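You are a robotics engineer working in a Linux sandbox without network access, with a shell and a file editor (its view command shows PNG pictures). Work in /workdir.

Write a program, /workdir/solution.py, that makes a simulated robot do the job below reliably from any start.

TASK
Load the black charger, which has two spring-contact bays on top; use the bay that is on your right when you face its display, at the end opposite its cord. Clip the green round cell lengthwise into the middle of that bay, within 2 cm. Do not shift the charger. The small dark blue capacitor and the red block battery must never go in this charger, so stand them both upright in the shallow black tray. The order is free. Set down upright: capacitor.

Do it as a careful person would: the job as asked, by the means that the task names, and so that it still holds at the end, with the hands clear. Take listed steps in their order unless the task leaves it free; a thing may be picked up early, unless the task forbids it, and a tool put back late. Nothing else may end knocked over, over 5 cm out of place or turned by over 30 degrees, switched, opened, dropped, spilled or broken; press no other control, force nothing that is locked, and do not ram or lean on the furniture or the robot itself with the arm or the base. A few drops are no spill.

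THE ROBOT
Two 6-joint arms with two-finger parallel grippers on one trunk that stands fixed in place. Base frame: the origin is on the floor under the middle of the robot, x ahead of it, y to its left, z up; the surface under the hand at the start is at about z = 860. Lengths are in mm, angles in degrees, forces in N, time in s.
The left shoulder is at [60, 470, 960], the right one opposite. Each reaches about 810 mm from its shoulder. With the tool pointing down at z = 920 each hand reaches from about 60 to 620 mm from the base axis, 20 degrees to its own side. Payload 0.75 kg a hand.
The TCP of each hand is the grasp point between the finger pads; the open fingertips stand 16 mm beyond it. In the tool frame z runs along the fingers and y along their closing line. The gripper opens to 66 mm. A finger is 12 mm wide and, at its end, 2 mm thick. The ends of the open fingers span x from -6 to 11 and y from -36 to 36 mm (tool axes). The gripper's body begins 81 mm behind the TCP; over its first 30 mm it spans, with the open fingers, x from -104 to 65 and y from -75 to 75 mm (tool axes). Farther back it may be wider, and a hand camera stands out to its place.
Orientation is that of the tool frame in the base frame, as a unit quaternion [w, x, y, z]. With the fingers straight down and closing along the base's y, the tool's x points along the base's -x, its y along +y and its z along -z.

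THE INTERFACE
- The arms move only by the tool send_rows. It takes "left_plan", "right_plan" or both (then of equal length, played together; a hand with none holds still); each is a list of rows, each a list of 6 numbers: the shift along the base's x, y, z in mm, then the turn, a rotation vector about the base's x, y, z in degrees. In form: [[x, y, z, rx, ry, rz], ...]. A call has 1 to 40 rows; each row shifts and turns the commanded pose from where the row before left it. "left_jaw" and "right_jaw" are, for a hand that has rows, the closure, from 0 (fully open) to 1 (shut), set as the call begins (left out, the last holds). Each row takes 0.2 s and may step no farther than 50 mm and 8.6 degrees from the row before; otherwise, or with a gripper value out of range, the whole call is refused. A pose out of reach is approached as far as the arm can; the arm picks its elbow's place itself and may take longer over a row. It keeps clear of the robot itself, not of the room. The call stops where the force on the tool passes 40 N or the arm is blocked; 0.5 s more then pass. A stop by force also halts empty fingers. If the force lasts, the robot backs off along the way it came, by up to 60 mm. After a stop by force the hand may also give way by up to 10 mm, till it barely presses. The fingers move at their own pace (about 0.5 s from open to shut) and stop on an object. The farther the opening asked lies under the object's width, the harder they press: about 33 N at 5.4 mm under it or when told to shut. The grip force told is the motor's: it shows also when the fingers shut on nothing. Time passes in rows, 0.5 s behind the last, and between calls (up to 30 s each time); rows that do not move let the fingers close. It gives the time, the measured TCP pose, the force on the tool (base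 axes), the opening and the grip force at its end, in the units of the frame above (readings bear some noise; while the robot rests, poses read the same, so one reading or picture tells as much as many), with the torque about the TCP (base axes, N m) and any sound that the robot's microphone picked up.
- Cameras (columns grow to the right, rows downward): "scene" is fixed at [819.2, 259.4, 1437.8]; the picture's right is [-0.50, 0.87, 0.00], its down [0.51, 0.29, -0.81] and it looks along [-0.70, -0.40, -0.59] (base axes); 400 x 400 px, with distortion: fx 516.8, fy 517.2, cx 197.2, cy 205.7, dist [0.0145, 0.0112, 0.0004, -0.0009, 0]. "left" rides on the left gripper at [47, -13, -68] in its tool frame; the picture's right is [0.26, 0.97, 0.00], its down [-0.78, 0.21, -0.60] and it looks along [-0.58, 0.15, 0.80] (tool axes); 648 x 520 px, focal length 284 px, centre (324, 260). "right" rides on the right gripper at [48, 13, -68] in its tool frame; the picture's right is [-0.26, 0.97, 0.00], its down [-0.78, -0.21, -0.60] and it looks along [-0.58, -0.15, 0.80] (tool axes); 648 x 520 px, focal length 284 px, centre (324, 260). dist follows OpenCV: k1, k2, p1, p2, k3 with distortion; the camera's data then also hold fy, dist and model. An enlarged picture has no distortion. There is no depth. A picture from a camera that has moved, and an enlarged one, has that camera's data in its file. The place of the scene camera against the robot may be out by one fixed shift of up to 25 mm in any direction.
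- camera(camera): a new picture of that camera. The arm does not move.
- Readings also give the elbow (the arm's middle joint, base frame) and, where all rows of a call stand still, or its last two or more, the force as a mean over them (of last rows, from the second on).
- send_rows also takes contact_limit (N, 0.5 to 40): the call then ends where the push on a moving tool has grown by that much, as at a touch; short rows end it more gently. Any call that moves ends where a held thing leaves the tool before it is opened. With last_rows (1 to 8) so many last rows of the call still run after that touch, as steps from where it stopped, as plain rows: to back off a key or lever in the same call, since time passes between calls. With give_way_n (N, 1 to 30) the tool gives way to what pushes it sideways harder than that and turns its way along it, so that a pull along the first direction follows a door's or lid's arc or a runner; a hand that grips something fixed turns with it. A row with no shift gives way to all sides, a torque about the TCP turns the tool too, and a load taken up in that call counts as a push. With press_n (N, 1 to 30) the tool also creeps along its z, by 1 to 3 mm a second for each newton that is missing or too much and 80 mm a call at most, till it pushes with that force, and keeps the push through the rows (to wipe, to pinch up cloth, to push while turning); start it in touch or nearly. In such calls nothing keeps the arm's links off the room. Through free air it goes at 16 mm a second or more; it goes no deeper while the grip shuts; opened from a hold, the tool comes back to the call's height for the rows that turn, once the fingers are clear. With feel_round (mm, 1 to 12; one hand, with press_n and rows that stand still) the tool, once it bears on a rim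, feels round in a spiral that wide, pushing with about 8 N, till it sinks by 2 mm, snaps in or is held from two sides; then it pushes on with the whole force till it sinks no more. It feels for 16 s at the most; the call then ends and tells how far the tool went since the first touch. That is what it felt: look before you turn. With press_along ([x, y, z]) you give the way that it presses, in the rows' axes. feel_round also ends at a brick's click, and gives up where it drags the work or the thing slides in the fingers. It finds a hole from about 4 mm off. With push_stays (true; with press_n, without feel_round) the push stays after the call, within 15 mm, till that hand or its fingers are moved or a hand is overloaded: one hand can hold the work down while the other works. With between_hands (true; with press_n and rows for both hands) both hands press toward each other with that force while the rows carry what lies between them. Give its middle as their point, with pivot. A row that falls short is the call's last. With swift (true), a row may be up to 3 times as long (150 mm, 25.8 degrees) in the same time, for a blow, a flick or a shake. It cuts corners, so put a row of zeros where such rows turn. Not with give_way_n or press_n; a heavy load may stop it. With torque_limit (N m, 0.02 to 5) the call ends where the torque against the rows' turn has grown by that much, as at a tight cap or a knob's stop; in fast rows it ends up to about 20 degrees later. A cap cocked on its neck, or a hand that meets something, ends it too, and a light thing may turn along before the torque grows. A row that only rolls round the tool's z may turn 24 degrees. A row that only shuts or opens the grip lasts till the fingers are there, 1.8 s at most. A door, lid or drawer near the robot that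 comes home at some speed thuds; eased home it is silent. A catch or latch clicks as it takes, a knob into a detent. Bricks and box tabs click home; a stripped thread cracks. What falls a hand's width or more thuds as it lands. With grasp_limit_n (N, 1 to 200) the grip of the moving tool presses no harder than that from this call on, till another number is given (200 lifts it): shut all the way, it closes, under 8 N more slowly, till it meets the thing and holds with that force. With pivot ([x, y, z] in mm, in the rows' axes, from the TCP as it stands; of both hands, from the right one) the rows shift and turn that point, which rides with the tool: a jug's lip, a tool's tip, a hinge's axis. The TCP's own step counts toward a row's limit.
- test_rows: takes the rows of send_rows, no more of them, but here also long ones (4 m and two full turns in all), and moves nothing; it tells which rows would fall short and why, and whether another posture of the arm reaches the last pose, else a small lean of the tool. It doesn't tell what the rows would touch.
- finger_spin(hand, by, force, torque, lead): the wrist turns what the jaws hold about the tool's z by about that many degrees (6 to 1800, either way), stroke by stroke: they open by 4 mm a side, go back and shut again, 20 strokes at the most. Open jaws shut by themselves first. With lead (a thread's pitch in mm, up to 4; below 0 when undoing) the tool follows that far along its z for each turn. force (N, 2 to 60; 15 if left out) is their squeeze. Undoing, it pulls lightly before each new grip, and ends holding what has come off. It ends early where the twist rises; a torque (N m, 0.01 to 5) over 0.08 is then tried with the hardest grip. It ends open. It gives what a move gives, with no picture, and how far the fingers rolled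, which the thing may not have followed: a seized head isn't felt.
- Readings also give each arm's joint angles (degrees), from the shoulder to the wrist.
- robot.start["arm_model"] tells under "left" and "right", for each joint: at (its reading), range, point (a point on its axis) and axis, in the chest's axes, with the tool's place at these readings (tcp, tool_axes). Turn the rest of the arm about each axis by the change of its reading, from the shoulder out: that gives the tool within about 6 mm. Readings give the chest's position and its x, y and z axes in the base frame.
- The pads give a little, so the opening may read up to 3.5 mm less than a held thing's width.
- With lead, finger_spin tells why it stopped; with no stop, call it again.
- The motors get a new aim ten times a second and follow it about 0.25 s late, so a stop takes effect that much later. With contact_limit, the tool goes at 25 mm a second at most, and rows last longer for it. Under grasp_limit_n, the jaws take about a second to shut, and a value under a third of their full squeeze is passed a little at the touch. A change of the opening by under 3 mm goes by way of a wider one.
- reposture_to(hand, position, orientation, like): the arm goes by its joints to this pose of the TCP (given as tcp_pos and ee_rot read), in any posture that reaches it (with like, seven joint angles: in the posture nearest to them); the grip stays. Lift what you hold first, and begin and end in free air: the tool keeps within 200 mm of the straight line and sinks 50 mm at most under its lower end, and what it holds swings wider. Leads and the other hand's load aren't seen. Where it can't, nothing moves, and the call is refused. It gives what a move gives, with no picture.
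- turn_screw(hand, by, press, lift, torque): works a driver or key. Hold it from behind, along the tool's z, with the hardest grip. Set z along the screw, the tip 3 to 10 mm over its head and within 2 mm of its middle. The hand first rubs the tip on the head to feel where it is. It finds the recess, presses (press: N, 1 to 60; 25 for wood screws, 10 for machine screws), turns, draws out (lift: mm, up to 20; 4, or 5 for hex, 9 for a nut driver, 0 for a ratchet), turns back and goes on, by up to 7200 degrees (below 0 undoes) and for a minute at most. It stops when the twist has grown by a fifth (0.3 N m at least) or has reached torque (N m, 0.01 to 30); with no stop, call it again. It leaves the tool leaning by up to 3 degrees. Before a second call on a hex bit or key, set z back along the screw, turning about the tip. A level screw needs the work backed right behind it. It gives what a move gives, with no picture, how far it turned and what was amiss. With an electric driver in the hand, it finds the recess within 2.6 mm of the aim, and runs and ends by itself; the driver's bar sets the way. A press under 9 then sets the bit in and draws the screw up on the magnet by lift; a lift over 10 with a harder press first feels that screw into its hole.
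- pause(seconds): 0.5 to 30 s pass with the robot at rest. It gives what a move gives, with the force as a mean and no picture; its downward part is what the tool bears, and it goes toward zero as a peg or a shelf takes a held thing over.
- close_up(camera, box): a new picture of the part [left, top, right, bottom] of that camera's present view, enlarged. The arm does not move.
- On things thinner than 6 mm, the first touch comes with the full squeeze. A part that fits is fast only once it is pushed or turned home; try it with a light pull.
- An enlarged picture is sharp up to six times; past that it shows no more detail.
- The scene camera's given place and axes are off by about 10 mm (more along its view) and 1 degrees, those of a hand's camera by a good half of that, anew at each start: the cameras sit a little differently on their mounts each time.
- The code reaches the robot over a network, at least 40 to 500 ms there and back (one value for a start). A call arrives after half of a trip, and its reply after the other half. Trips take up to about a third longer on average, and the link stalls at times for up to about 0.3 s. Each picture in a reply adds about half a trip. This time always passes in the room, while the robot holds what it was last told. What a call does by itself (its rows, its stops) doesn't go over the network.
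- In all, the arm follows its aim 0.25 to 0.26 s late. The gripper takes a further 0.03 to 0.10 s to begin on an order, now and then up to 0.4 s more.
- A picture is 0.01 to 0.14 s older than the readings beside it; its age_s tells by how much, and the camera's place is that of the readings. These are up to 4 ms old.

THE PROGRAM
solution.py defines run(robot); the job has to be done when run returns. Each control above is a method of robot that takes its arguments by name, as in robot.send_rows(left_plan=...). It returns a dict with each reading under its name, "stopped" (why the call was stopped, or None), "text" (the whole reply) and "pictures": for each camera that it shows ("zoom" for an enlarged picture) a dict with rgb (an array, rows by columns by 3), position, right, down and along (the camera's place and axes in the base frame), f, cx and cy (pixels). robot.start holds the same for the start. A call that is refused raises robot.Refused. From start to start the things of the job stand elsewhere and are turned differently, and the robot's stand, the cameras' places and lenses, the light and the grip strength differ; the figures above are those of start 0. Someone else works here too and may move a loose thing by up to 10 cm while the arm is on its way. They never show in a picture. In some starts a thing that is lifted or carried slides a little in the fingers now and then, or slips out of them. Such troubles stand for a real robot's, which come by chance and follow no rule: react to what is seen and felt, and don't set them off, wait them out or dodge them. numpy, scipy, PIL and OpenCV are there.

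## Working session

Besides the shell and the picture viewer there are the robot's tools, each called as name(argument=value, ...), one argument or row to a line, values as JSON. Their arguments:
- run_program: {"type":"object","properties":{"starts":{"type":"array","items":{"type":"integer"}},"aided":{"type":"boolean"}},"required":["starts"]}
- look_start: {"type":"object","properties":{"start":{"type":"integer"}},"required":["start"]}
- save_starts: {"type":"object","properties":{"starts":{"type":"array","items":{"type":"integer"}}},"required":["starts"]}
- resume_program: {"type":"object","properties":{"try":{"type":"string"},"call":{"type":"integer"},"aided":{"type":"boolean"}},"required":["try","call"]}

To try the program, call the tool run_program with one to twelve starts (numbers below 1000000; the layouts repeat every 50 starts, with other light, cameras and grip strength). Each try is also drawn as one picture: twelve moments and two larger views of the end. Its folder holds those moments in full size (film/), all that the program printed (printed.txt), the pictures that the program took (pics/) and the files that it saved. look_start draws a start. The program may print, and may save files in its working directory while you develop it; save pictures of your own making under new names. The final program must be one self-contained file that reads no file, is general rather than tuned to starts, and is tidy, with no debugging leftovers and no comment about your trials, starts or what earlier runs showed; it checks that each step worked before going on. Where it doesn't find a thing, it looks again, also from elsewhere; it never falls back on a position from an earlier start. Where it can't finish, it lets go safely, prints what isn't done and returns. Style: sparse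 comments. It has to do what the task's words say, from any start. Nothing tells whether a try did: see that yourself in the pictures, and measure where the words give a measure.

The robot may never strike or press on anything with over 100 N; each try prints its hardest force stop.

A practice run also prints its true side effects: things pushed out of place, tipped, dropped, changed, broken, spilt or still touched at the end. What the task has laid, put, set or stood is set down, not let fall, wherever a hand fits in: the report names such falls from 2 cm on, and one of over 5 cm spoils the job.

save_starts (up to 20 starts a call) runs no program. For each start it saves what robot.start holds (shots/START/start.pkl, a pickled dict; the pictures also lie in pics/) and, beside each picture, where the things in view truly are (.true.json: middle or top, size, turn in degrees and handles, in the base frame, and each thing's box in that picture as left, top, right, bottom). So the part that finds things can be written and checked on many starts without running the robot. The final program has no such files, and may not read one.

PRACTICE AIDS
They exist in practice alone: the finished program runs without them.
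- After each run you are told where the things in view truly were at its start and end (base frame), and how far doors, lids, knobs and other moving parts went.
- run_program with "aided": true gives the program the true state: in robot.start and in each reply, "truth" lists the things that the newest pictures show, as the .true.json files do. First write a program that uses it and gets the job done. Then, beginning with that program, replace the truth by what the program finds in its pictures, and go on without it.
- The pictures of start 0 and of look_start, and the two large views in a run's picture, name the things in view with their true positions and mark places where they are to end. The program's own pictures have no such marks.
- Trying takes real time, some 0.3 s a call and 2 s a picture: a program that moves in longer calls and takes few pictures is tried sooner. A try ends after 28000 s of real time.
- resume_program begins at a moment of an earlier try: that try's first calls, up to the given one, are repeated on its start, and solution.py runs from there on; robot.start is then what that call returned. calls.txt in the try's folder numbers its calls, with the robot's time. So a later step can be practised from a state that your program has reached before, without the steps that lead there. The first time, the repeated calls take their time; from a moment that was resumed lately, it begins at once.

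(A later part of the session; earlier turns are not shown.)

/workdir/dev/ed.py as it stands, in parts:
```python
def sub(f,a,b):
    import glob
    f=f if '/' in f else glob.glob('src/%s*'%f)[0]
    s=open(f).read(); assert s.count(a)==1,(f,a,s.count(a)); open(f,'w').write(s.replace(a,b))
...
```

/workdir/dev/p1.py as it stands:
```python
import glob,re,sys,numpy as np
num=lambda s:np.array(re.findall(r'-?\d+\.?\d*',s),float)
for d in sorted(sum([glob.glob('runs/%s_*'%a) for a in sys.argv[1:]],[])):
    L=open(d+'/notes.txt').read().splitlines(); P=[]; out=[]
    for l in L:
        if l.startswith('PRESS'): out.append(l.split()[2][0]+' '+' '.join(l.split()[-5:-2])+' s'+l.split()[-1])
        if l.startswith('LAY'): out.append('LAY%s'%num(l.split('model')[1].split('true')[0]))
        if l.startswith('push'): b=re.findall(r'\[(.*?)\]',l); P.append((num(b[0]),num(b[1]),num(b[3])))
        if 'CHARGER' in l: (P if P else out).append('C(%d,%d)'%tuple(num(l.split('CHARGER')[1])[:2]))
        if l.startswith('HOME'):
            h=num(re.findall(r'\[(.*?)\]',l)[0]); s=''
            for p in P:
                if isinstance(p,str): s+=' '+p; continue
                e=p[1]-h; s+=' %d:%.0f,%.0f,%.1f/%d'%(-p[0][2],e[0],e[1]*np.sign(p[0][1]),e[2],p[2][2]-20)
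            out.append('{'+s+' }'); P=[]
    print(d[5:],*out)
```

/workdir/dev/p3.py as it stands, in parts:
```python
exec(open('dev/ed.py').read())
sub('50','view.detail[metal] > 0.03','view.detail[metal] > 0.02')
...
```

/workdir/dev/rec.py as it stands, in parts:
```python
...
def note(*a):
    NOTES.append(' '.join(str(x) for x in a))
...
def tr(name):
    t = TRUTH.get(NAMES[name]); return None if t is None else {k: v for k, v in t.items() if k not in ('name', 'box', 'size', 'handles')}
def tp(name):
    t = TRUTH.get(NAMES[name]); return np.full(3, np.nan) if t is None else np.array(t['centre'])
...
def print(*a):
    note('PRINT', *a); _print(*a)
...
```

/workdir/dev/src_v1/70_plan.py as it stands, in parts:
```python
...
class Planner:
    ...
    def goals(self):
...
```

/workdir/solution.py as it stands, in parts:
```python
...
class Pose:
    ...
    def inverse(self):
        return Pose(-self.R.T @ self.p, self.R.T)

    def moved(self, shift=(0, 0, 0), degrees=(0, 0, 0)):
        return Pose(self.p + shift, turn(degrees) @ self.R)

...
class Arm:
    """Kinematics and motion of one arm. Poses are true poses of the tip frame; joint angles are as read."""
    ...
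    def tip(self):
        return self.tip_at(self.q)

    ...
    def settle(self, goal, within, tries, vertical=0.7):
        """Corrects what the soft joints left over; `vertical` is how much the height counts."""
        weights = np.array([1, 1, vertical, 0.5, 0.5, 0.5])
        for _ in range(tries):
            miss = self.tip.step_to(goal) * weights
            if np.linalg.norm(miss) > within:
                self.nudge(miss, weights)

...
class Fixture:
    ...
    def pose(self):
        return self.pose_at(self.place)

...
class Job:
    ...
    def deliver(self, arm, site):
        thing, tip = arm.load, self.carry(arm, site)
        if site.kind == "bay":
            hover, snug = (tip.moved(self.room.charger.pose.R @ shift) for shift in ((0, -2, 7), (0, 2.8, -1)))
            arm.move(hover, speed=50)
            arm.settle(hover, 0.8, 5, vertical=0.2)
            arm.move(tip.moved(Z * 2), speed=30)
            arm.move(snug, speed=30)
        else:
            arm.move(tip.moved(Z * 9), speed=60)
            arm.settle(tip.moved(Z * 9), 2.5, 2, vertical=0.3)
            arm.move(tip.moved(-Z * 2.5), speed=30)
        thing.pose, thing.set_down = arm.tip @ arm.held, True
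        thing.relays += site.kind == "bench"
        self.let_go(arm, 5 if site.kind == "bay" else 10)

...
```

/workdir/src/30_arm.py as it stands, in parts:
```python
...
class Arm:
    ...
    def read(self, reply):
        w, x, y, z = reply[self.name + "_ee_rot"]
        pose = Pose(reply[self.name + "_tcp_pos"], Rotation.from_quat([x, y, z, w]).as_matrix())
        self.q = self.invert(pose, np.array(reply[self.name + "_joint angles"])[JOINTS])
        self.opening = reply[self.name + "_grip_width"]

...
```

View /workdir/pics/show.png

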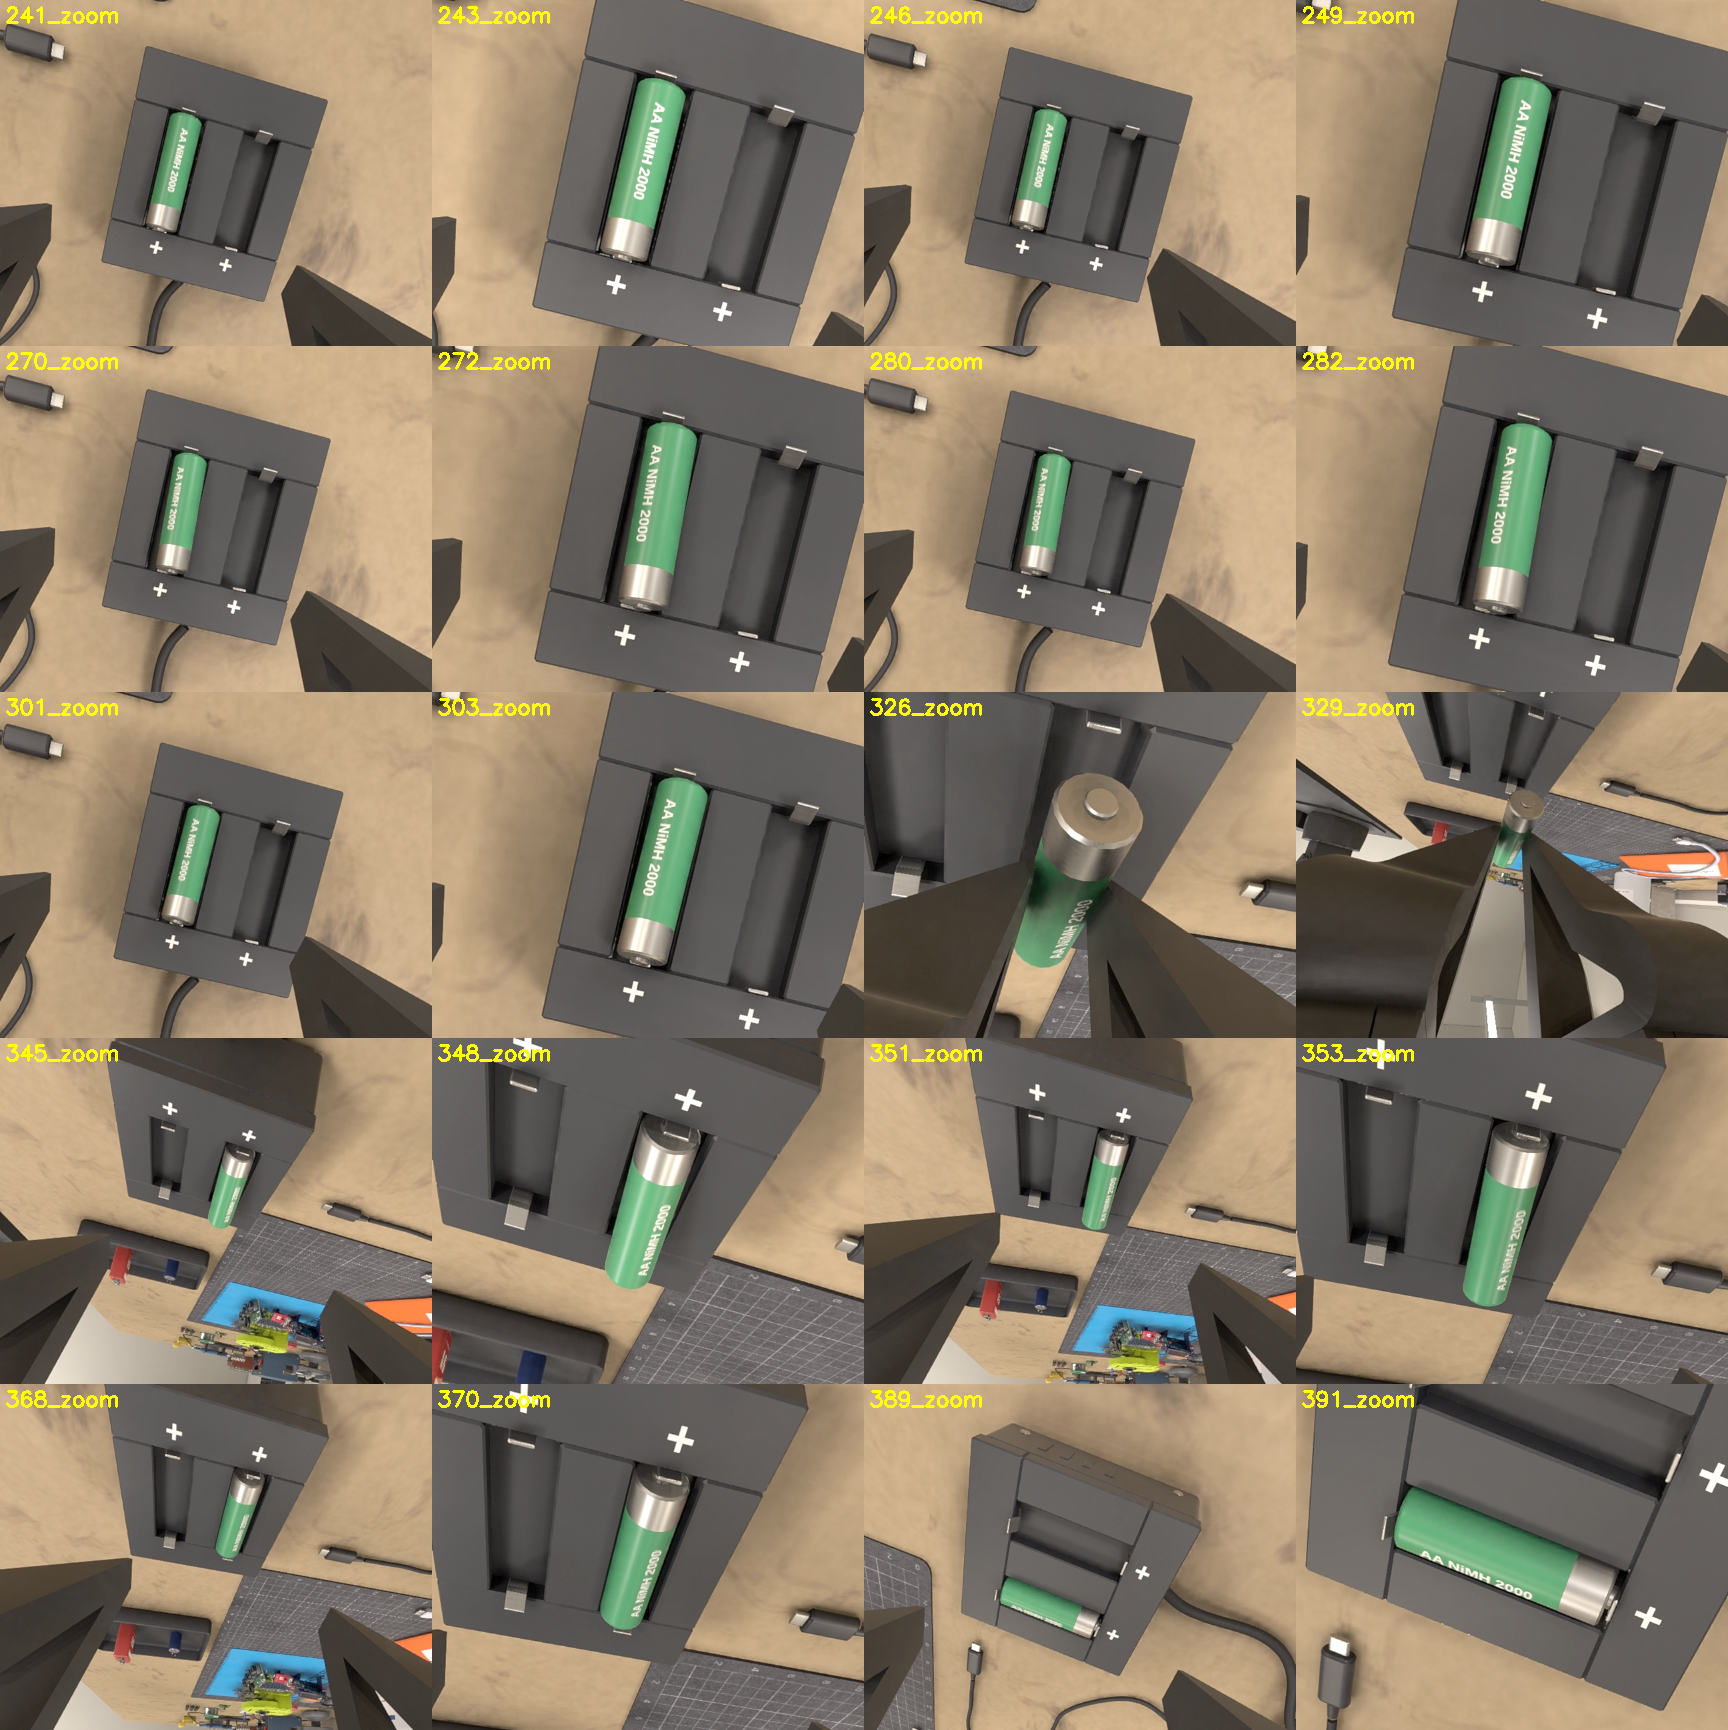

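```bash
cd /workdir && ls runs | cut -c1-3 | uniq -c | tail -16 | tr '\n' ' '; echo; cat dev/t4.py; python3 dev/p1.py 036 037 038 039 | cut -c1-260
```

```text
      8 026       6 027       8 028      10 029      12 030      10 031       8 032       6 033      10 034       1 035       3 036       2 037      12 038      12 039      10 040       2 041 
import sys,glob,re,pickle,numpy as np
rows=[]
for run in sorted(sum((glob.glob('runs/%s*'%a) for a in sys.argv[1:]),[])):
    try: R=pickle.load(open(run+'/rec.pkl','rb')); L=open(run+'/notes.txt').read().splitlines()
    except Exception: continue
    c0=[r['truth'].get('cell charger') for r in R if r['truth'].get('cell charger')]
    if not c0: continue
    a,b=c0[0],c0[-1]; d=np.subtract(b['centre'],a['centre'])
    ev=[];stage='-';prev=np.array(a['centre'][:2])
    for l in L:
        w=l.split()
        if not w: continue
        if w[0]=='PLAN': stage='take-'+w[2][:3]
        if w[0]=='route': stage='carry'
        if w[0]=='LAY': stage='letgo'
        if w[0]=='PRESS': stage='press'; 
        if w[0]=='HOME': stage='press2'
        if w[0]=='~' and w[2]=='CHARGER':
            p=np.array([int(w[3]),int(w[4])]); ev.append('%s%s'%(stage,(p-prev).astype(int).tolist())); prev=p
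    rows.append(np.hypot(*d[:2]))
    if rows[-1]>=2: print(run[5:],d[:2],b.get('yaw'),' '.join(ev))
print(len(rows),np.percentile(rows,[50,75,90,95,100]))
036_start1
036_start2
036_start7
037_start22014 C(430,51) LAY[16.3  1.8  9.5] l y-88 p-20 r0 s547 { 4:0,6,-1.1/0 } { 4:-1,-1,-2.1/0 }
037_start30021 C(431,2) LAY[18.8  4.2  8.8] C(431,3) r y94 p-19 r-10 s552 { 4:-2,0,6.1/4 7:-3,-1,1.7/2 C(431,3) 10:-2,-0,-1.4/0 } { 4:-0,-0,-1.3/0 }
038_start31000 LAY[17.9  2.2  9.7] l y91 p19 r0 s546 { 4:-0,2,0.6/0 } { 4:0,0,-1.0/0 }
038_start31101 LAY[16.9  1.9  7.9] l y-93 p-29 r4 s550 C(480,51) { 4:1,2,5.8/4 7:0,4,-0.5/0 C(480,50) } { 4:0,2,0.1/0 C(481,50) }
038_start31202 C(431,52) LAY[20.7  3.4  8.9] C(432,52) l y-89 p-20 r0 s547 C(432,53) { 4:-1,2,0.7/0 } C(432,52) { 4:2,-0,-0.6/0 C(431,52) } l y-89 p-20 r0 s546 { 4:-3,-0,2.1/0 7:-5,1,0.9/0 C(433,52) } { 4:-2,-2,1.0/0 C(434,52) }
038_start31304 C(480,52) LAY[17.1  3.3  5.3] l y-91 p-29 r4 s544 { 4:-0,4,-0.8/0 } { 4:-0,-1,-0.8/0 }
038_start31405 LAY[17.1  2.3 10. ] r y90 p-30 r0 s548 { 4:-2,1,0.0/0 } { 4:-1,-1,-1.6/0 } r y90 p-30 r0 s548 { 4:0,2,0.1/0 } { 4:-1,-0,-1.4/0 }
038_start31506 LAY[17.8  2.6  9.7] r y92 p-29 r-4 s547 { 4:-2,-1,0.9/0 } { 4:-1,-2,-0.1/0 }
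038_start31607 C(430,101) LAY[15.5  3.1 10.2] C(430,101) l y-88 p-10 r0 s536 { 4:0,3,4.9/4 7:0,4,-1.3/0 } { 4:-1,-0,-2.3/0 }
038_start31708 LAY[16.2  1.2  9.1] l y-88 p-20 r0 s548 { 4:-3,1,4.8/3 C(430,51) 7:-2,4,-0.7/0 } { 4:-0,-0,-0.2/0 }
038_start31813 C(430,51) LAY[17.8  1.3  6.8] l y-89 p-9 r4 s556 { 4:0,4,0.6/0 } { 4:-0,1,-1.1/0 }
038_start31916 LAY[16.3  2.4 10.2] l y-89 p-10 r0 s539 { 4:1,2,9.2/5 7:2,5,7.9/5 10:2,8,6.6/4 13:2,10,4.8/4 16:2,13,-0.7/0 } { 4:-0,0,-1.9/0 }
038_start32017 C(430,51) LAY[17.8  2.7  6.4] C(430,52) l y90 p19 r0 s544 C(430,51) C(430,52) { 4:-2,2,0.0/0 } { 4:1,-1,-0.5/0 }
038_start32119 C(480,101) LAY[16.9  2.   5.5] C(479,102) l y-88 p-20 r0 s547 { 4:4,6,9.4/5 7:4,9,7.7/5 10:4,13,6.6/5 13:3,16,0.8/0 } { 4:-1,0,-0.8/0 }
039_start33020 LAY[17.7  2.8 11.2] l y-89 p-10 r0 s539 { 4:2,2,8.7/5 7:2,4,8.3/5 10:0,8,2.8/2 13:2,11,-1.2/0 } { 4:2,0,-0.7/0 } l y-89 p-10 r0 s540 { 4:-2,-1,0.6/0 } { 4:-3,-0,0.8/0 }
039_start33123 C(430,1) LAY[16.7  2.3  7.7] C(430,1) l y-92 p-29 r4 s548 { 4:-3,2,-0.4/0 } { 4:-1,-0,-1.1/0 }
039_start33224 LAY[17.   0.7 11.8] l y-90 p-10 r0 s535 { 4:1,4,1.5/0 } { 4:-1,-0,-1.0/0 } l y-90 p-10 r0 s534 { 4:0,-1,-0.3/0 } { 4:0,-1,-1.2/0 }
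039_start33326 LAY[17.6  0.9 10.6] l y90 p19 r0 s550 { 4:-0,2,-1.2/0 } { 4:1,-1,-1.4/0 }
039_start33428 C(430,1) LAY[17.1  2.3  8.1] l y89 p19 r-4 s552 { 4:1,3,-2.0/0 } { 4:0,1,-2.7/0 }
039_start33530 C(430,101) LAY[16.2  2.5 10. ] l y90 p9 r0 s535 { 4:-0,2,0.5/0 } { 4:-1,1,-2.0/0 }
039_start33631 LAY[18.   1.4 11.2] l y-88 p-20 r0 s541 { 4:0,-1,3.5/3 7:-0,-1,3.1/3 10:0,-1,2.7/3 13:-0,-0,2.6/3 16:-0,-0,2.5/3 19:-2,-0,-2.1/0 } { 4:-1,-2,-2.6/0 }
039_start33732 LAY[16.4  1.6  8.3] l y-88 p-20 r0 s542 { 4:-2,1,5.7/5 7:-2,3,-2.2/0 } { 4:-1,-2,-2.0/0 }
039_start33835 C(430,1) LAY[18.9  2.1  8.3] r y-87 p19 r4 s560 { 4:-3,2,0.8/0 } { 4:-3,1,1.4/0 }
039_start33936 LAY[17.9  1.7  8.4] l y90 p19 r0 s554 { 4:-1,3,-1.6/0 } { 4:-0,0,-1.5/0 }
039_start34037 LAY[21.6  1.6 13.6] l y-89 p-10 r0 s539 { 4:-2,0,5.1/3 7:-1,4,-1.7/0 } { 4:-2,1,-1.3/0 }
039_start34115 LAY[17.   1.1  8.6] l y85 p39 r-4 s551 { 4:-2,4,-1.1/0 } { 4:-1,0,-1.3/0 }
```

```bash
cd /workdir && sed -n 110,200p src/50_things.py; bash dev/sl.sh 041_start46 200 300 190 | head -70
```

```text
        rotation = turn(Z * spin) @ turn(Y * swing) @ DOWN @ turn(Z * roll)
        self.pose, self.width = Pose(Z * level + rotation[:, 2] * depth, rotation), width
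        self.opening, self.cost = width + spare, cost + 1.5 * (spare < 12)


def side_on(swings, reach):
    """Swing, level and depth of grasps on a lying thing, with the lowest corner of the tips `reach` below its axis."""
    return [(side * swing, 0, (reach - 5 * abs(np.cos(np.radians(swing)))) / np.sin(np.radians(swing)))
            for swing in swings for side in (1, -1)]


def near_wall(sides, end):
    """Narrow, shallow grasps along a lying thing; `sides` are its widths, each with its spin."""
    return [Grasp(swing, level, depth, width, 7, spin, cost=12) for swing, _, depth in side_on((70, 90, 110), 1)
            for level in (-end, 0, end) for width, spin in sides]


def over_ends(level, length, spins=(0,), cost=10):
    return [Grasp(90, level, 3, length, 11, spin, roll, cost) for spin in spins for roll in (90, -90)]


def straddle(swing):
    """The tip's pose in the cell's frame with the corners of both fingers on the middle of its back."""
    rotation = turn(Y * swing) @ DOWN
    corner = min((5 * side * rotation[:, 0] for side in (1, -1)), key=lambda corner: corner[0] * swing)
    return Pose((5.75 * np.sign(swing), 0, 0) - corner * (abs(swing) != 90), rotation)


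def facing(normal, points):
    return np.c_[points, np.tile(normal, (len(points), 1))]


class Cell(Thing):
    name, colour, channel, area = "cell", "green", "green", 550
    paint = np.vstack([ring(6.6, -25.1), ring(7, -24.6), ring(7, 14.5)])
    low, high = np.array([-7, -7, -25]), np.array([7, 7, 25])
    bare = np.vstack([np.c_[ring(7, z, 16), ring(1, 0, 16)] for z in (17, 21)])
    metal, detail = np.vstack([ring(6, 17), ring(6, 23)]), 0.4
    rests = [(LYING, range(0, 360, 15))]
    turns = [turn(Z * spin) for spin in range(0, 360, 5)]
    grasps = [Grasp(*hold, 14, spare, cost=cost) for reach, cost in ((4.5, 0), (3, 0.8), (1, 4))
              for hold in side_on(range(50, 131, 10), reach) for spare in (16, 8)]
    grasps += [Grasp(swing, level, depth, 14, 12, cost=5)
               for swing, _, depth in side_on((70, 90, 110), 3) for level in (-14, 14)]
    last_resorts = near_wall([(14, 0)], 20) + over_ends(0, 50)
    straddles = [straddle(side * swing) for swing in range(50, 131, 10) for side in (1, -1)]

    def edges(self, eye):
        band = ring(7, 14.5)
        samples = [sample for sample in super().edges(eye) if sample[0][2] < 14]
        for a, b in zip(band, np.roll(band, 1, axis=0)):
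            if unit((a + b) * [1, 1, 0]) @ unit(eye - a) > 0.3:
                samples += along(a, b, "green", (a + b) / 2 - Z, 1.0, 0)
        return samples


class Capacitor(Thing):
    name, colour, channel, area = "capacitor", "blue", "grey", 330
    paint, disc = np.vstack([ring(7.8, -12.3), ring(7.8, 11.6), ring(7.05, 12.3)]), ring(6.2, 12.2)
    low, high = np.array([-7.7, -7.7, -12.3]), np.array([7.7, 7.7, 18.7])
    bare = facing(Z, ring(4, 12.2, 12))
    metal, detail = np.vstack([ring(4.5, 13.5), ring(4.5, 18.5)]), 0.25
    rests = [(np.eye(3), [0]), (LYING, range(0, 360, 15))]
    turns, stances = [turn(Z * spin) for spin in range(0, 360, 10)], [np.eye(3)]
    holds = [(swing, 2, 5) for swing in range(-30, 31, 15)] + [(swing, 3, 2) for swing in (-50, -45, -40, 40, 45, 50)]
    grasps = [Grasp(*hold, 15, spare) for hold in holds + side_on((70, 90, 110), 4.5) for spare in (20, 9)]
    grasps += [Grasp(swing, 6, 3, 15, 14, cost=0.7) for swing in range(-30, 31, 15)]
    last_resorts = near_wall([(15, 0)], 8) + over_ends(3, 28, cost=25)

    def edges(self, eye):
        rim = outline(self.disc, eye, "light", 1.5) if unit(eye - 12 * Z)[2] > 0.3 else []
        return super().edges(eye) + rim


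class Battery(Thing):
    name, colour, channel, area = "battery", "red", "red", 1000
    paint = np.vstack([rounded_rectangle(12.85, 8.7, 2.9, z) for z in (-22, 22)])
    low, high = np.array([-13, -9, -22]), np.array([13, 9, 26])
    bare = np.vstack([facing(Z, ring(1.5, 25.5, 4) + X * x) for x in (-6.4, 6.4)]
                     + [facing(side, np.linspace((-8, 0, 16), (8, 0, 16), 8) + 8.7 * side) for side in (Y, -Y)])
    metal, detail = box_corners((-10, -3, 23), (10, 3, 26)), 0.4
    rests = [(rest, range(0, 180, 15)) for rest in (np.eye(3), DOWN)]
    rests += [(LYING @ turn(Z * spin), range(0, 360, 15)) for spin in (0, 90)]
    turns, stances = [np.eye(3), turn(Z * 180)], [turn(Z * yaw) for yaw in range(0, 180, 15)]
    holds = [(swing, 6, 6) for swing in range(-30, 31, 15)] + [(swing, 4, 3) for swing in (-50, -45, -40, 40, 45, 50)]
    grasps = [Grasp(*hold, width, spare, spin) for hold in holds + side_on((70, 90, 110), 6)
              for width, spin in ((17.5, 0), (26, 90)) for spare in (20, 9)]
    last_resorts = near_wall([(17.5, 0), (26, 90)], 17) + over_ends(2, 47, range(0, 180, 15))
hold 200 share 0.98 [-0.7  0.  -3.9] z [-56.6   0.1  -9.2] err [ 6.5 -1.9 -3.1] w 12.7
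route 200 [342.5  -3.2 933.7] y89 p9 r0 > [506.7  43.7 940.7] y87 p23 r-9 [ 0. -0.  0.]
learn 203 left charger share 0.99 68 miss [-0.4  0.3 -1.   0.1 -0.6  0.1] surprise 1.9 True [487.2  47.2  -0.5]
hold 205 share 0.98 [-0.6  0.1 -4. ] z [-56.6   0.1  -9.1] err [ 6.9 -3.1 -1.7] w 12.7
settle 207 [-0.   0.2  1.1 -0.3 -0.4 -0.1] F [-23.9  17.   -4.8]
LAY 209 model [17.5  1.8 10.5] true [18.  2. 31.] [901.0, 928.0]
    ~ 210 rechargeable cell 498 51 906 yaw 0.0 tilt 6
grip 210 17.6 0.0 [505.2  48.  908.4] y88 p23 r-4
learn 214 left charger share 0.99 132 miss [ 0.3 -0.4 -0.7 -0.3 -0.3  0.2] surprise 1.7 True [487.3  46.9  -0.4]
spot 216 left cell True [504.9  48.2 905.3] z [0.  1.  0.1] err [ 6.9 -2.8 -0.7]
PRESS 216 left [504.   42.4 911.2] y86 p29 r-4 stretch 551
learn 219 left charger share 0.99 131 miss [ 0.3  0.1 -0.1 -0.1 -0.2  0. ] surprise 0.5 True [487.1  47.   -0.4]
spot 221 left cell True [505.1  48.5 907.4] z [0.  1.  0.1] err [ 7.1 -2.5  1.4]
settle 222 [ 0.2 -0.2  2.9 -0.1 -0.2 -0.1] F [-19.3  13.8  -2.2]
push 224 [-0. -1. -4.] [502.5  56.7 914.8] [-10.8   8.5   3.1] w 7.7 1.3 true [17.  1. 23.]
push 225 [-0.  -1.7 -7. ] [502.6  54.9 914.2] [ 2.7 -0.3  9.9] w 8.4 2.8 true [17.  1. 23.]
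push 226 [ -0.   -2.5 -10. ] [502.2  54.7 913.8] [ 3.8 -0.9 12.8] w 9.1 3.4 true [16.  1. 23.]
push 227 [ -0.   -3.2 -13. ] [502.   54.5 913.4] [ 0.2  2.8 14.3] w 9.5 4.5 true [16.  1. 23.]
push 228 [ -0.  -4. -16.] [501.7  54.7 913. ] [10.6 -4.8 20.8] w 9.8 5.4 true [16.  1. 23.]
push 229 [ -0.   -4.7 -19. ] [501.2  54.5 912.9] [ 7.  -2.  22.6] w 9.7 5.9 true [16.  1. 22.]
HOME False [504.   56.5 911.2] rise 6.3
settle 233 [-0.6  0.4 -0.1 -0.1 -0.2  0.1] F [-21.9  16.9  -4.4]
push 235 [ 0.  1. -4.] [503.6  27.5 910.7] [ 3.  -3.5  8.4] w 8.9 3.0 true [17.  1. 23.]
HOME True [503.8  28.5 911.2] rise 0.0
learn 240 left charger share 0.99 130 miss [-0.2  0.3 -0.2 -0.1 -0.1  0.1] surprise 0.3 True [487.   47.1  -0.3]
spot 242 left cell True [503.7  48.7 907.6] z [-0.1  1.   0.2] err [ 6.7 -2.3  1.6]
learn 244 left charger share 0.99 131 miss [ 0.3 -0.3 -0.1 -0.1 -0.2  0. ] surprise 0.9 True [487.1  47.   -0.3]
spot 246 left cell True [504.   48.2 907.1] z [-0.1  1.   0.2] err [ 7.  -2.8  1.1]
PRESS 246 left [503.8  42.6 911.2] y86 p29 r-4 stretch 551
learn 249 left charger share 0.99 132 miss [-0.3  0.2 -0.7 -0.1  0.1 -0.1] surprise 2.2 True [487.2  46.9  -0.4]
spot 251 left cell True [503.8  48.7 907.3] z [-0.   1.   0.2] err [ 6.8 -2.3  1.3]
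settle 253 [-0.1  0.9  1.1 -0.1  0.1  0.1] F [-19.5  13.4  -2.4]
push 255 [-0. -1. -4.] [501.8  55.6 914.7] [-2.5  2.8  5.8] w 8.7 0.8 true [16.  1. 23.]
push 256 [-0.  -1.7 -7. ] [502.   55.1 913.6] [-0.1  0.6  9.8] w 9.5 3.5 true [16.  1. 23.]
push 257 [ -0.   -2.5 -10. ] [501.7  54.7 913.6] [ 2.8 -0.1 12.7] w 9.1 4.2 true [16.  1. 23.]
push 258 [ -0.   -3.2 -13. ] [501.6  54.8 913.2] [17.  -8.3 20.7] w 9.4 5.2 true [16.  1. 23.]
push 259 [ -0.  -4. -16.] [501.3  54.4 913.2] [ 6.2  0.2 20. ] w 9.5 5.0 true [16.  1. 23.]
push 260 [ -0.   -4.7 -19. ] [500.8  54.4 913. ] [15.  -6.2 25.2] w 9.7 5.6 true [15.  1. 22.]
HOME False [504.   56.5 911.2] rise 6.7
settle 264 [-0.2  0.   0.6  0.4 -0.3 -0. ] F [-19.   14.4  -2.7]
push 266 [ 0.  1. -4.] [502.8  27.6 910.6] [ 9.2 -7.8 11.2] w 8.9 3.0 true [16.  1. 23.]
HOME True [503.9  28.5 911.2] rise 0.0
learn 271 left charger share 0.99 128 miss [-0.4 -0.2 -0.1 -0.  -0.1  0.1] surprise 0.2 True [486.8  46.7  -0.3]
spot 273 left cell True [502.5  47.9 907.2] z [-0.1  1.   0.2] err [ 6.5 -3.1  1.2]
learn 275 left charger share 0.99 129 miss [ 0.  -0.5 -0.2 -0.1 -0.1  0. ] surprise 1.0 True [486.8  46.4  -0.3]
spot 277 left cell True [502.7  47.3 905.9] z [-0.1  1.   0.1] err [ 6.7 -3.7 -0.1]
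PLAN 277 cell left open 30 [502.8  47.1 905.4] y-88 p-21 r6 bay cost 6.8
spot 280 left cell True [501.7  49.1 906.9] z [-0.1  1.   0.1] err [ 5.7 -1.9  0.9]
spot 281 left battery True [ 404.9 -203.9  886.4] z [-0.  0.  1.] err [ 4.9 -3.9 -1.6]
spot 282 left capacitor True [ 467.7 -205.   876.5] z [0. 0. 1.] err [ 5.7 -6.  -2.5]
spot 285 left cell True [502.   48.8 906. ] z [-0.1  1.   0.1] err [ 6.  -2.2 -0. ]
settle 285 [ 0.  -1.  -2.5 -0.2 -0.2 -0.1] F [-18.6  15.7  -2.5]
settle 286 [ 0.6  0.7 -0.7 -0.2 -0.2  0.2] F [-18.9  16.5  -1.6]
    ~ 287 CHARGER 481 49 883 yaw 0.0 tilt 0
grip 287 12.6 22.1 [503.1  45.6 907.1] y-88 p-23 r6
    ~ 288 CHARGER 479 51 883 yaw 1.0 tilt 0
hold 290 share 0.94 [ 1.7 -0.2  0.4] z [ 49.6  -0.2 -28.8] err [ 6.  -2.7 -0.5] w 12.6
route 290 [500.2  47.9 941.6] y-88 p-22 r5 > [504.5  45.4 945.4] y-90 p-44 r0 [-0. -0.  0.]
learn 293 left charger share 0.87 75 miss [-1.3  0.7  1.  -0.3 -0.3  1. ] surprise 5.4 True [486.1  47.4   0.5]
hold 298 share 0.79 0.32 -0.09 -0.13 [ 2.5  0.1 -2. ] z [ 50.2  -2.1 -27.5] err [ 7.6 -0.8  2.4] w 12.6
spot 299 left battery True [ 402.3 -217.8  887.9] z [ 0. -0.  1.] err [  2.3 -17.8  -0.1]
settle 300 [ 0.5  0.5  0.7  0.2 -0.2 -0.1] F [ 5.3 -1.9  4.7]
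```

```bash
cd /workdir && cat > dev/p2.py <<'E'
import glob,re,sys,numpy as np
num=lambda s:np.array(re.findall(r'-?\d+\.?\d*',s),float)
rows=[]
for d in sorted(sum([glob.glob('runs/%s_*'%a) for a in sys.argv[1:]],[])):
    try: L=open(d+'/notes.txt').read().splitlines()
    except Exception: continue
    cur=None
    for l in L:
        if l.startswith('LAY'):
            b=re.findall(r'\[(.*?)\]',l); cur=dict(run=d[5:],m=num(b[0]),t=num(b[1]),ev='',first=None,n=0); rows.append(cur)
        if cur is None: continue
        if l.startswith('PRESS'): cur['ev']+=' |'
        if l.startswith('push'):
            b=re.findall(r'\[(.*?)\]',l); f=num(b[0]); cur['f']=f
            if cur['first'] is None: cur['first']='plus' if f[1]<0 else 'minus'
        if l.startswith('HOME'): cur['ev']+=' %s%d%s'%('P' if cur['f'][1]<0 else 'M',-cur['f'][2],'' if 'True' in l else 'x')
        if l.startswith('PLAN'): cur=None
rows.sort(key=lambda r:r['m'][2])
for r in rows:
    if r['first']=='plus' or 'x' in r['ev'] or not r['ev']: print(r['run'],r['m'],r['t'],r['first'],r['ev'])
z=np.array([r['m'][2] for r in rows]); print(len(rows),np.percentile(z,[0,10,25,50,75,90,100]))
E
python3 dev/p2.py 026 027 028 029 030 031 032 033 034 035 037 038 039 041; cat dev/e11.py; grep -n "LAY" -B8 -A6 dev/*.py | grep -v "^dev/p[12]\|final\|t4" | head -60
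```

```text
028_start29 [-71.5 -26.8 -37.6] [-70. -24. -16.] None 
027_start26 [-95.3   0.6 -37.4] [ 0. -4. 27.] None 
028_start15 [-152.9  -68.8  -37.4] [ 1. -6. 27.] None 
027_start21 [-121.2 -126.1  -37.3] [-52. -60. -16.] None 
028_start31 [-110.5 -131.4  -37.2] [13. -9. 26.] None 
027_start22 [-67.1 -40.2 -37. ] [-14.  -3.  25.] None 
027_start24 [-120.1  -29.6  -37. ] [-31.  -9.  27.] None 
028_start30 [-153.2  -98.4  -36.6] [-29. -29.  27.] None 
028_start30 [-28.1 -28.5   6.5] [-29. -28.  27.] None 
028_start30 [-29.8 -27.2   7.6] [-28. -27.  27.] None 
028_start30 [-28.3 -28.1   7.9] [-29. -27.  27.] None 
028_start30 [-27.5 -28.9   8.2] [-29. -27.  27.] None 
027_start24 [17.   0.7  9. ] [17.  1. 28.] minus  | M13x P4 | P4 M4
034_start22014 [17.1  2.4  9.7] [17.  2. 30.] None 
041_start46 [17.5  1.8 10.5] [18.  2. 31.] plus  | P19x M4 | P19x M4
034_start20003 [17.3  3.5 10.7] [17.  3. 31.] plus  | P4x M4 | P7 M4 | P13 M4
031_start103 [17.6  3.2 10.8] [18.  3. 31.] plus  | P10 M4
031_start6023 [17.   0.9 11.2] [18.  4. 33.] plus  | P10x M4 | P19x M4
039_start33631 [18.   1.4 11.2] [18.  2. 30.] plus  | P19 M4
029_start36 [20.   2.2 11.5] [20.  3. 32.] plus  | P13 M4
030_start12030 [18.4  3.  11.7] [18.  3. 32.] plus  | P16 M4
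105 [-37.6    5.4    7.1    8.3   10.    10.92  16.3 ]
WATCH.update({'right contact spring':'spring'})
def work(self):
    room=self.room; room.calibrate()
    for thing in room.things:
        room.spot(room.busy, thing) or room.spot(None, thing)
    self.finish(room.things[2]); self.done={room.things[2]:self.done[room.things[2]]}
Job.work=work
ATTEMPTS=4
--
--
dev/rec.py-80-
dev/rec.py-81-wrap(Job, 'arrived', lambda s, r, t: note('ARRIVED' if r else 'not yet', s.room.robot.n, t.name, s.fixture_for(t).pose.inverse()(t.pose.p), t.pose.R[:, 2] * 57.3, 'true', tp(t.name) - tp(s.fixture_for(t).name), (tr(t.name) or {}).get('foot_top_z')))
dev/rec.py-82-wrap(Planner, 'plan_press', lambda s, r: note('PRESS', s.room.robot.n, r[0].name, ds(r[1]), 'stretch %d' % r[0].posture(r[1].p, r[1].R)[0]))
dev/rec.py-83-wrap(Arm, 'play', lambda s, r, path, push=None, **k: push is not None and note('push', s.robot.n, push, s.tip.p, np.array(s.robot.reply[s.name + '_force']), 'w', s.opening, s.robot.reply[s.name + '_grip_force'], 'true', tp('cell') - tp('charger')))
dev/rec.py-84-wrap(Job, 'push_home', lambda s, r, arm, home, inward, rise: note('HOME', r, home.p, 'rise %.1f' % rise))
dev/rec.py-85-_lg = Job.let_go
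dev/rec.py-86-def let_go(s, arm, gap):
dev/rec.py-87-    c = s.room.charger
dev/rec.py:88:    if c.covers(arm.tip.p): note('LAY', s.room.robot.n, 'model', c.pose.inverse()(s.room.things[2].pose.p), 'true', tp('cell') - tp('charger'), (tr('cell') or {}).get('foot_top_z'))
dev/rec.py-89-    _lg(s, arm, gap)
dev/rec.py-90-Job.let_go = let_go
dev/rec.py-91-_print = print
dev/rec.py-92-def print(*a):
dev/rec.py-93-    note('PRINT', *a); _print(*a)
dev/rec.py-94-def report(t):
--
```

```bash
cd /workdir && cp -r src dev/src_v10 && cat dev/ed.py dev/mk.py && cat > dev/e20.py <<'E'
exec(open('dev/e11.py').read()) if False else None
E
cat dev/e11.py > dev/e20.py && cat >> dev/e20.py <<'E'
_mv = Arm.move
def move(s, *goals, **k):
    _mv(s, *goals, **k)
    if isinstance(s.load, Cell) and k.get('speed') == 30:
        c = JOB[0].room.charger; inv = c.pose.inverse()
        note('LOW', s.robot.n, inv((goals[-1] @ s.held).p), inv((s.tip @ s.held).p), 'true', tp('cell') - tp('charger'), (tr('cell') or {}).get('foot_top_z'))
Arm.move = move
JOB = []
_init = Job.__init__
def init(s, robot):
    _init(s, robot); JOB.append(s)
Job.__init__ = init
E
python3 - <<'E'
exec(open('dev/ed.py').read())
sub('80','''            hover, snug = (tip.moved(self.room.charger.pose.R @ shift) for shift in ((0, -2, 7), (0, 2.8, -1)))
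            arm.move(hover, speed=50)
            arm.settle(hover, 0.8, 5, vertical=0.2)
            arm.move(tip.moved(Z * 2), speed=30)
            arm.move(snug, speed=30)
''','''            # The plus end has to be down in the bay before it slides up to its contact.
            hover, *steps = (tip.moved(self.room.charger.pose.R @ (0, y, z))
                             for y, z in ((-2, 7), (-1, 2.5), (-0.5, -0.5), (2.6, -1)))
            arm.move(hover, speed=50)
            arm.settle(hover, 0.8, 5, vertical=0.2)
            for step in steps:
                arm.move(step, speed=30)
''')
E
python3 dev/mk.py dev/e20.py && tail -5 solution.py
```

```text
def sub(f,a,b):
    import glob
    f=f if '/' in f else glob.glob('src/%s*'%f)[0]
    s=open(f).read(); assert s.count(a)==1,(f,a,s.count(a)); open(f,'w').write(s.replace(a,b))
def between(f,a,b,new):
    import glob
    f=f if '/' in f else glob.glob('src/%s*'%f)[0]
    s=open(f).read(); i=s.index(a); j=len(s) if b is None else s.index(b,i); open(f,'w').write(s[:i]+new+s[j:])
import sys,glob,base64,zlib
parts=[open(f).read() for f in sorted(glob.glob('src/*.py'))]
src=''.join(parts)
for a,b in (('print(trouble)','report(trouble)'),('surprise = miss','surprise = self.surprise = miss'),('        if not np.isfinite(cost):','        self.cost = cost\n        if not np.isfinite(cost):'),('        score, pose = max(fits','        self.fits = fits\n        score, pose = max(fits')):
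    assert a in src,a
    src=src.replace(a,b)
parts=[src,open('dev/rec.py').read()]
if len(sys.argv)>2: parts.append('SNAP=%r\n'%base64.b64encode(zlib.compress(open(sys.argv[2],'rb').read())).decode())
parts.append(open(sys.argv[1]).read())
open('solution.py','w').write(''.join(parts)); compile(''.join(parts),'s','exec')
JOB = []
_init = Job.__init__
def init(s, robot):
    _init(s, robot); JOB.append(s)
Job.__init__ = init
```

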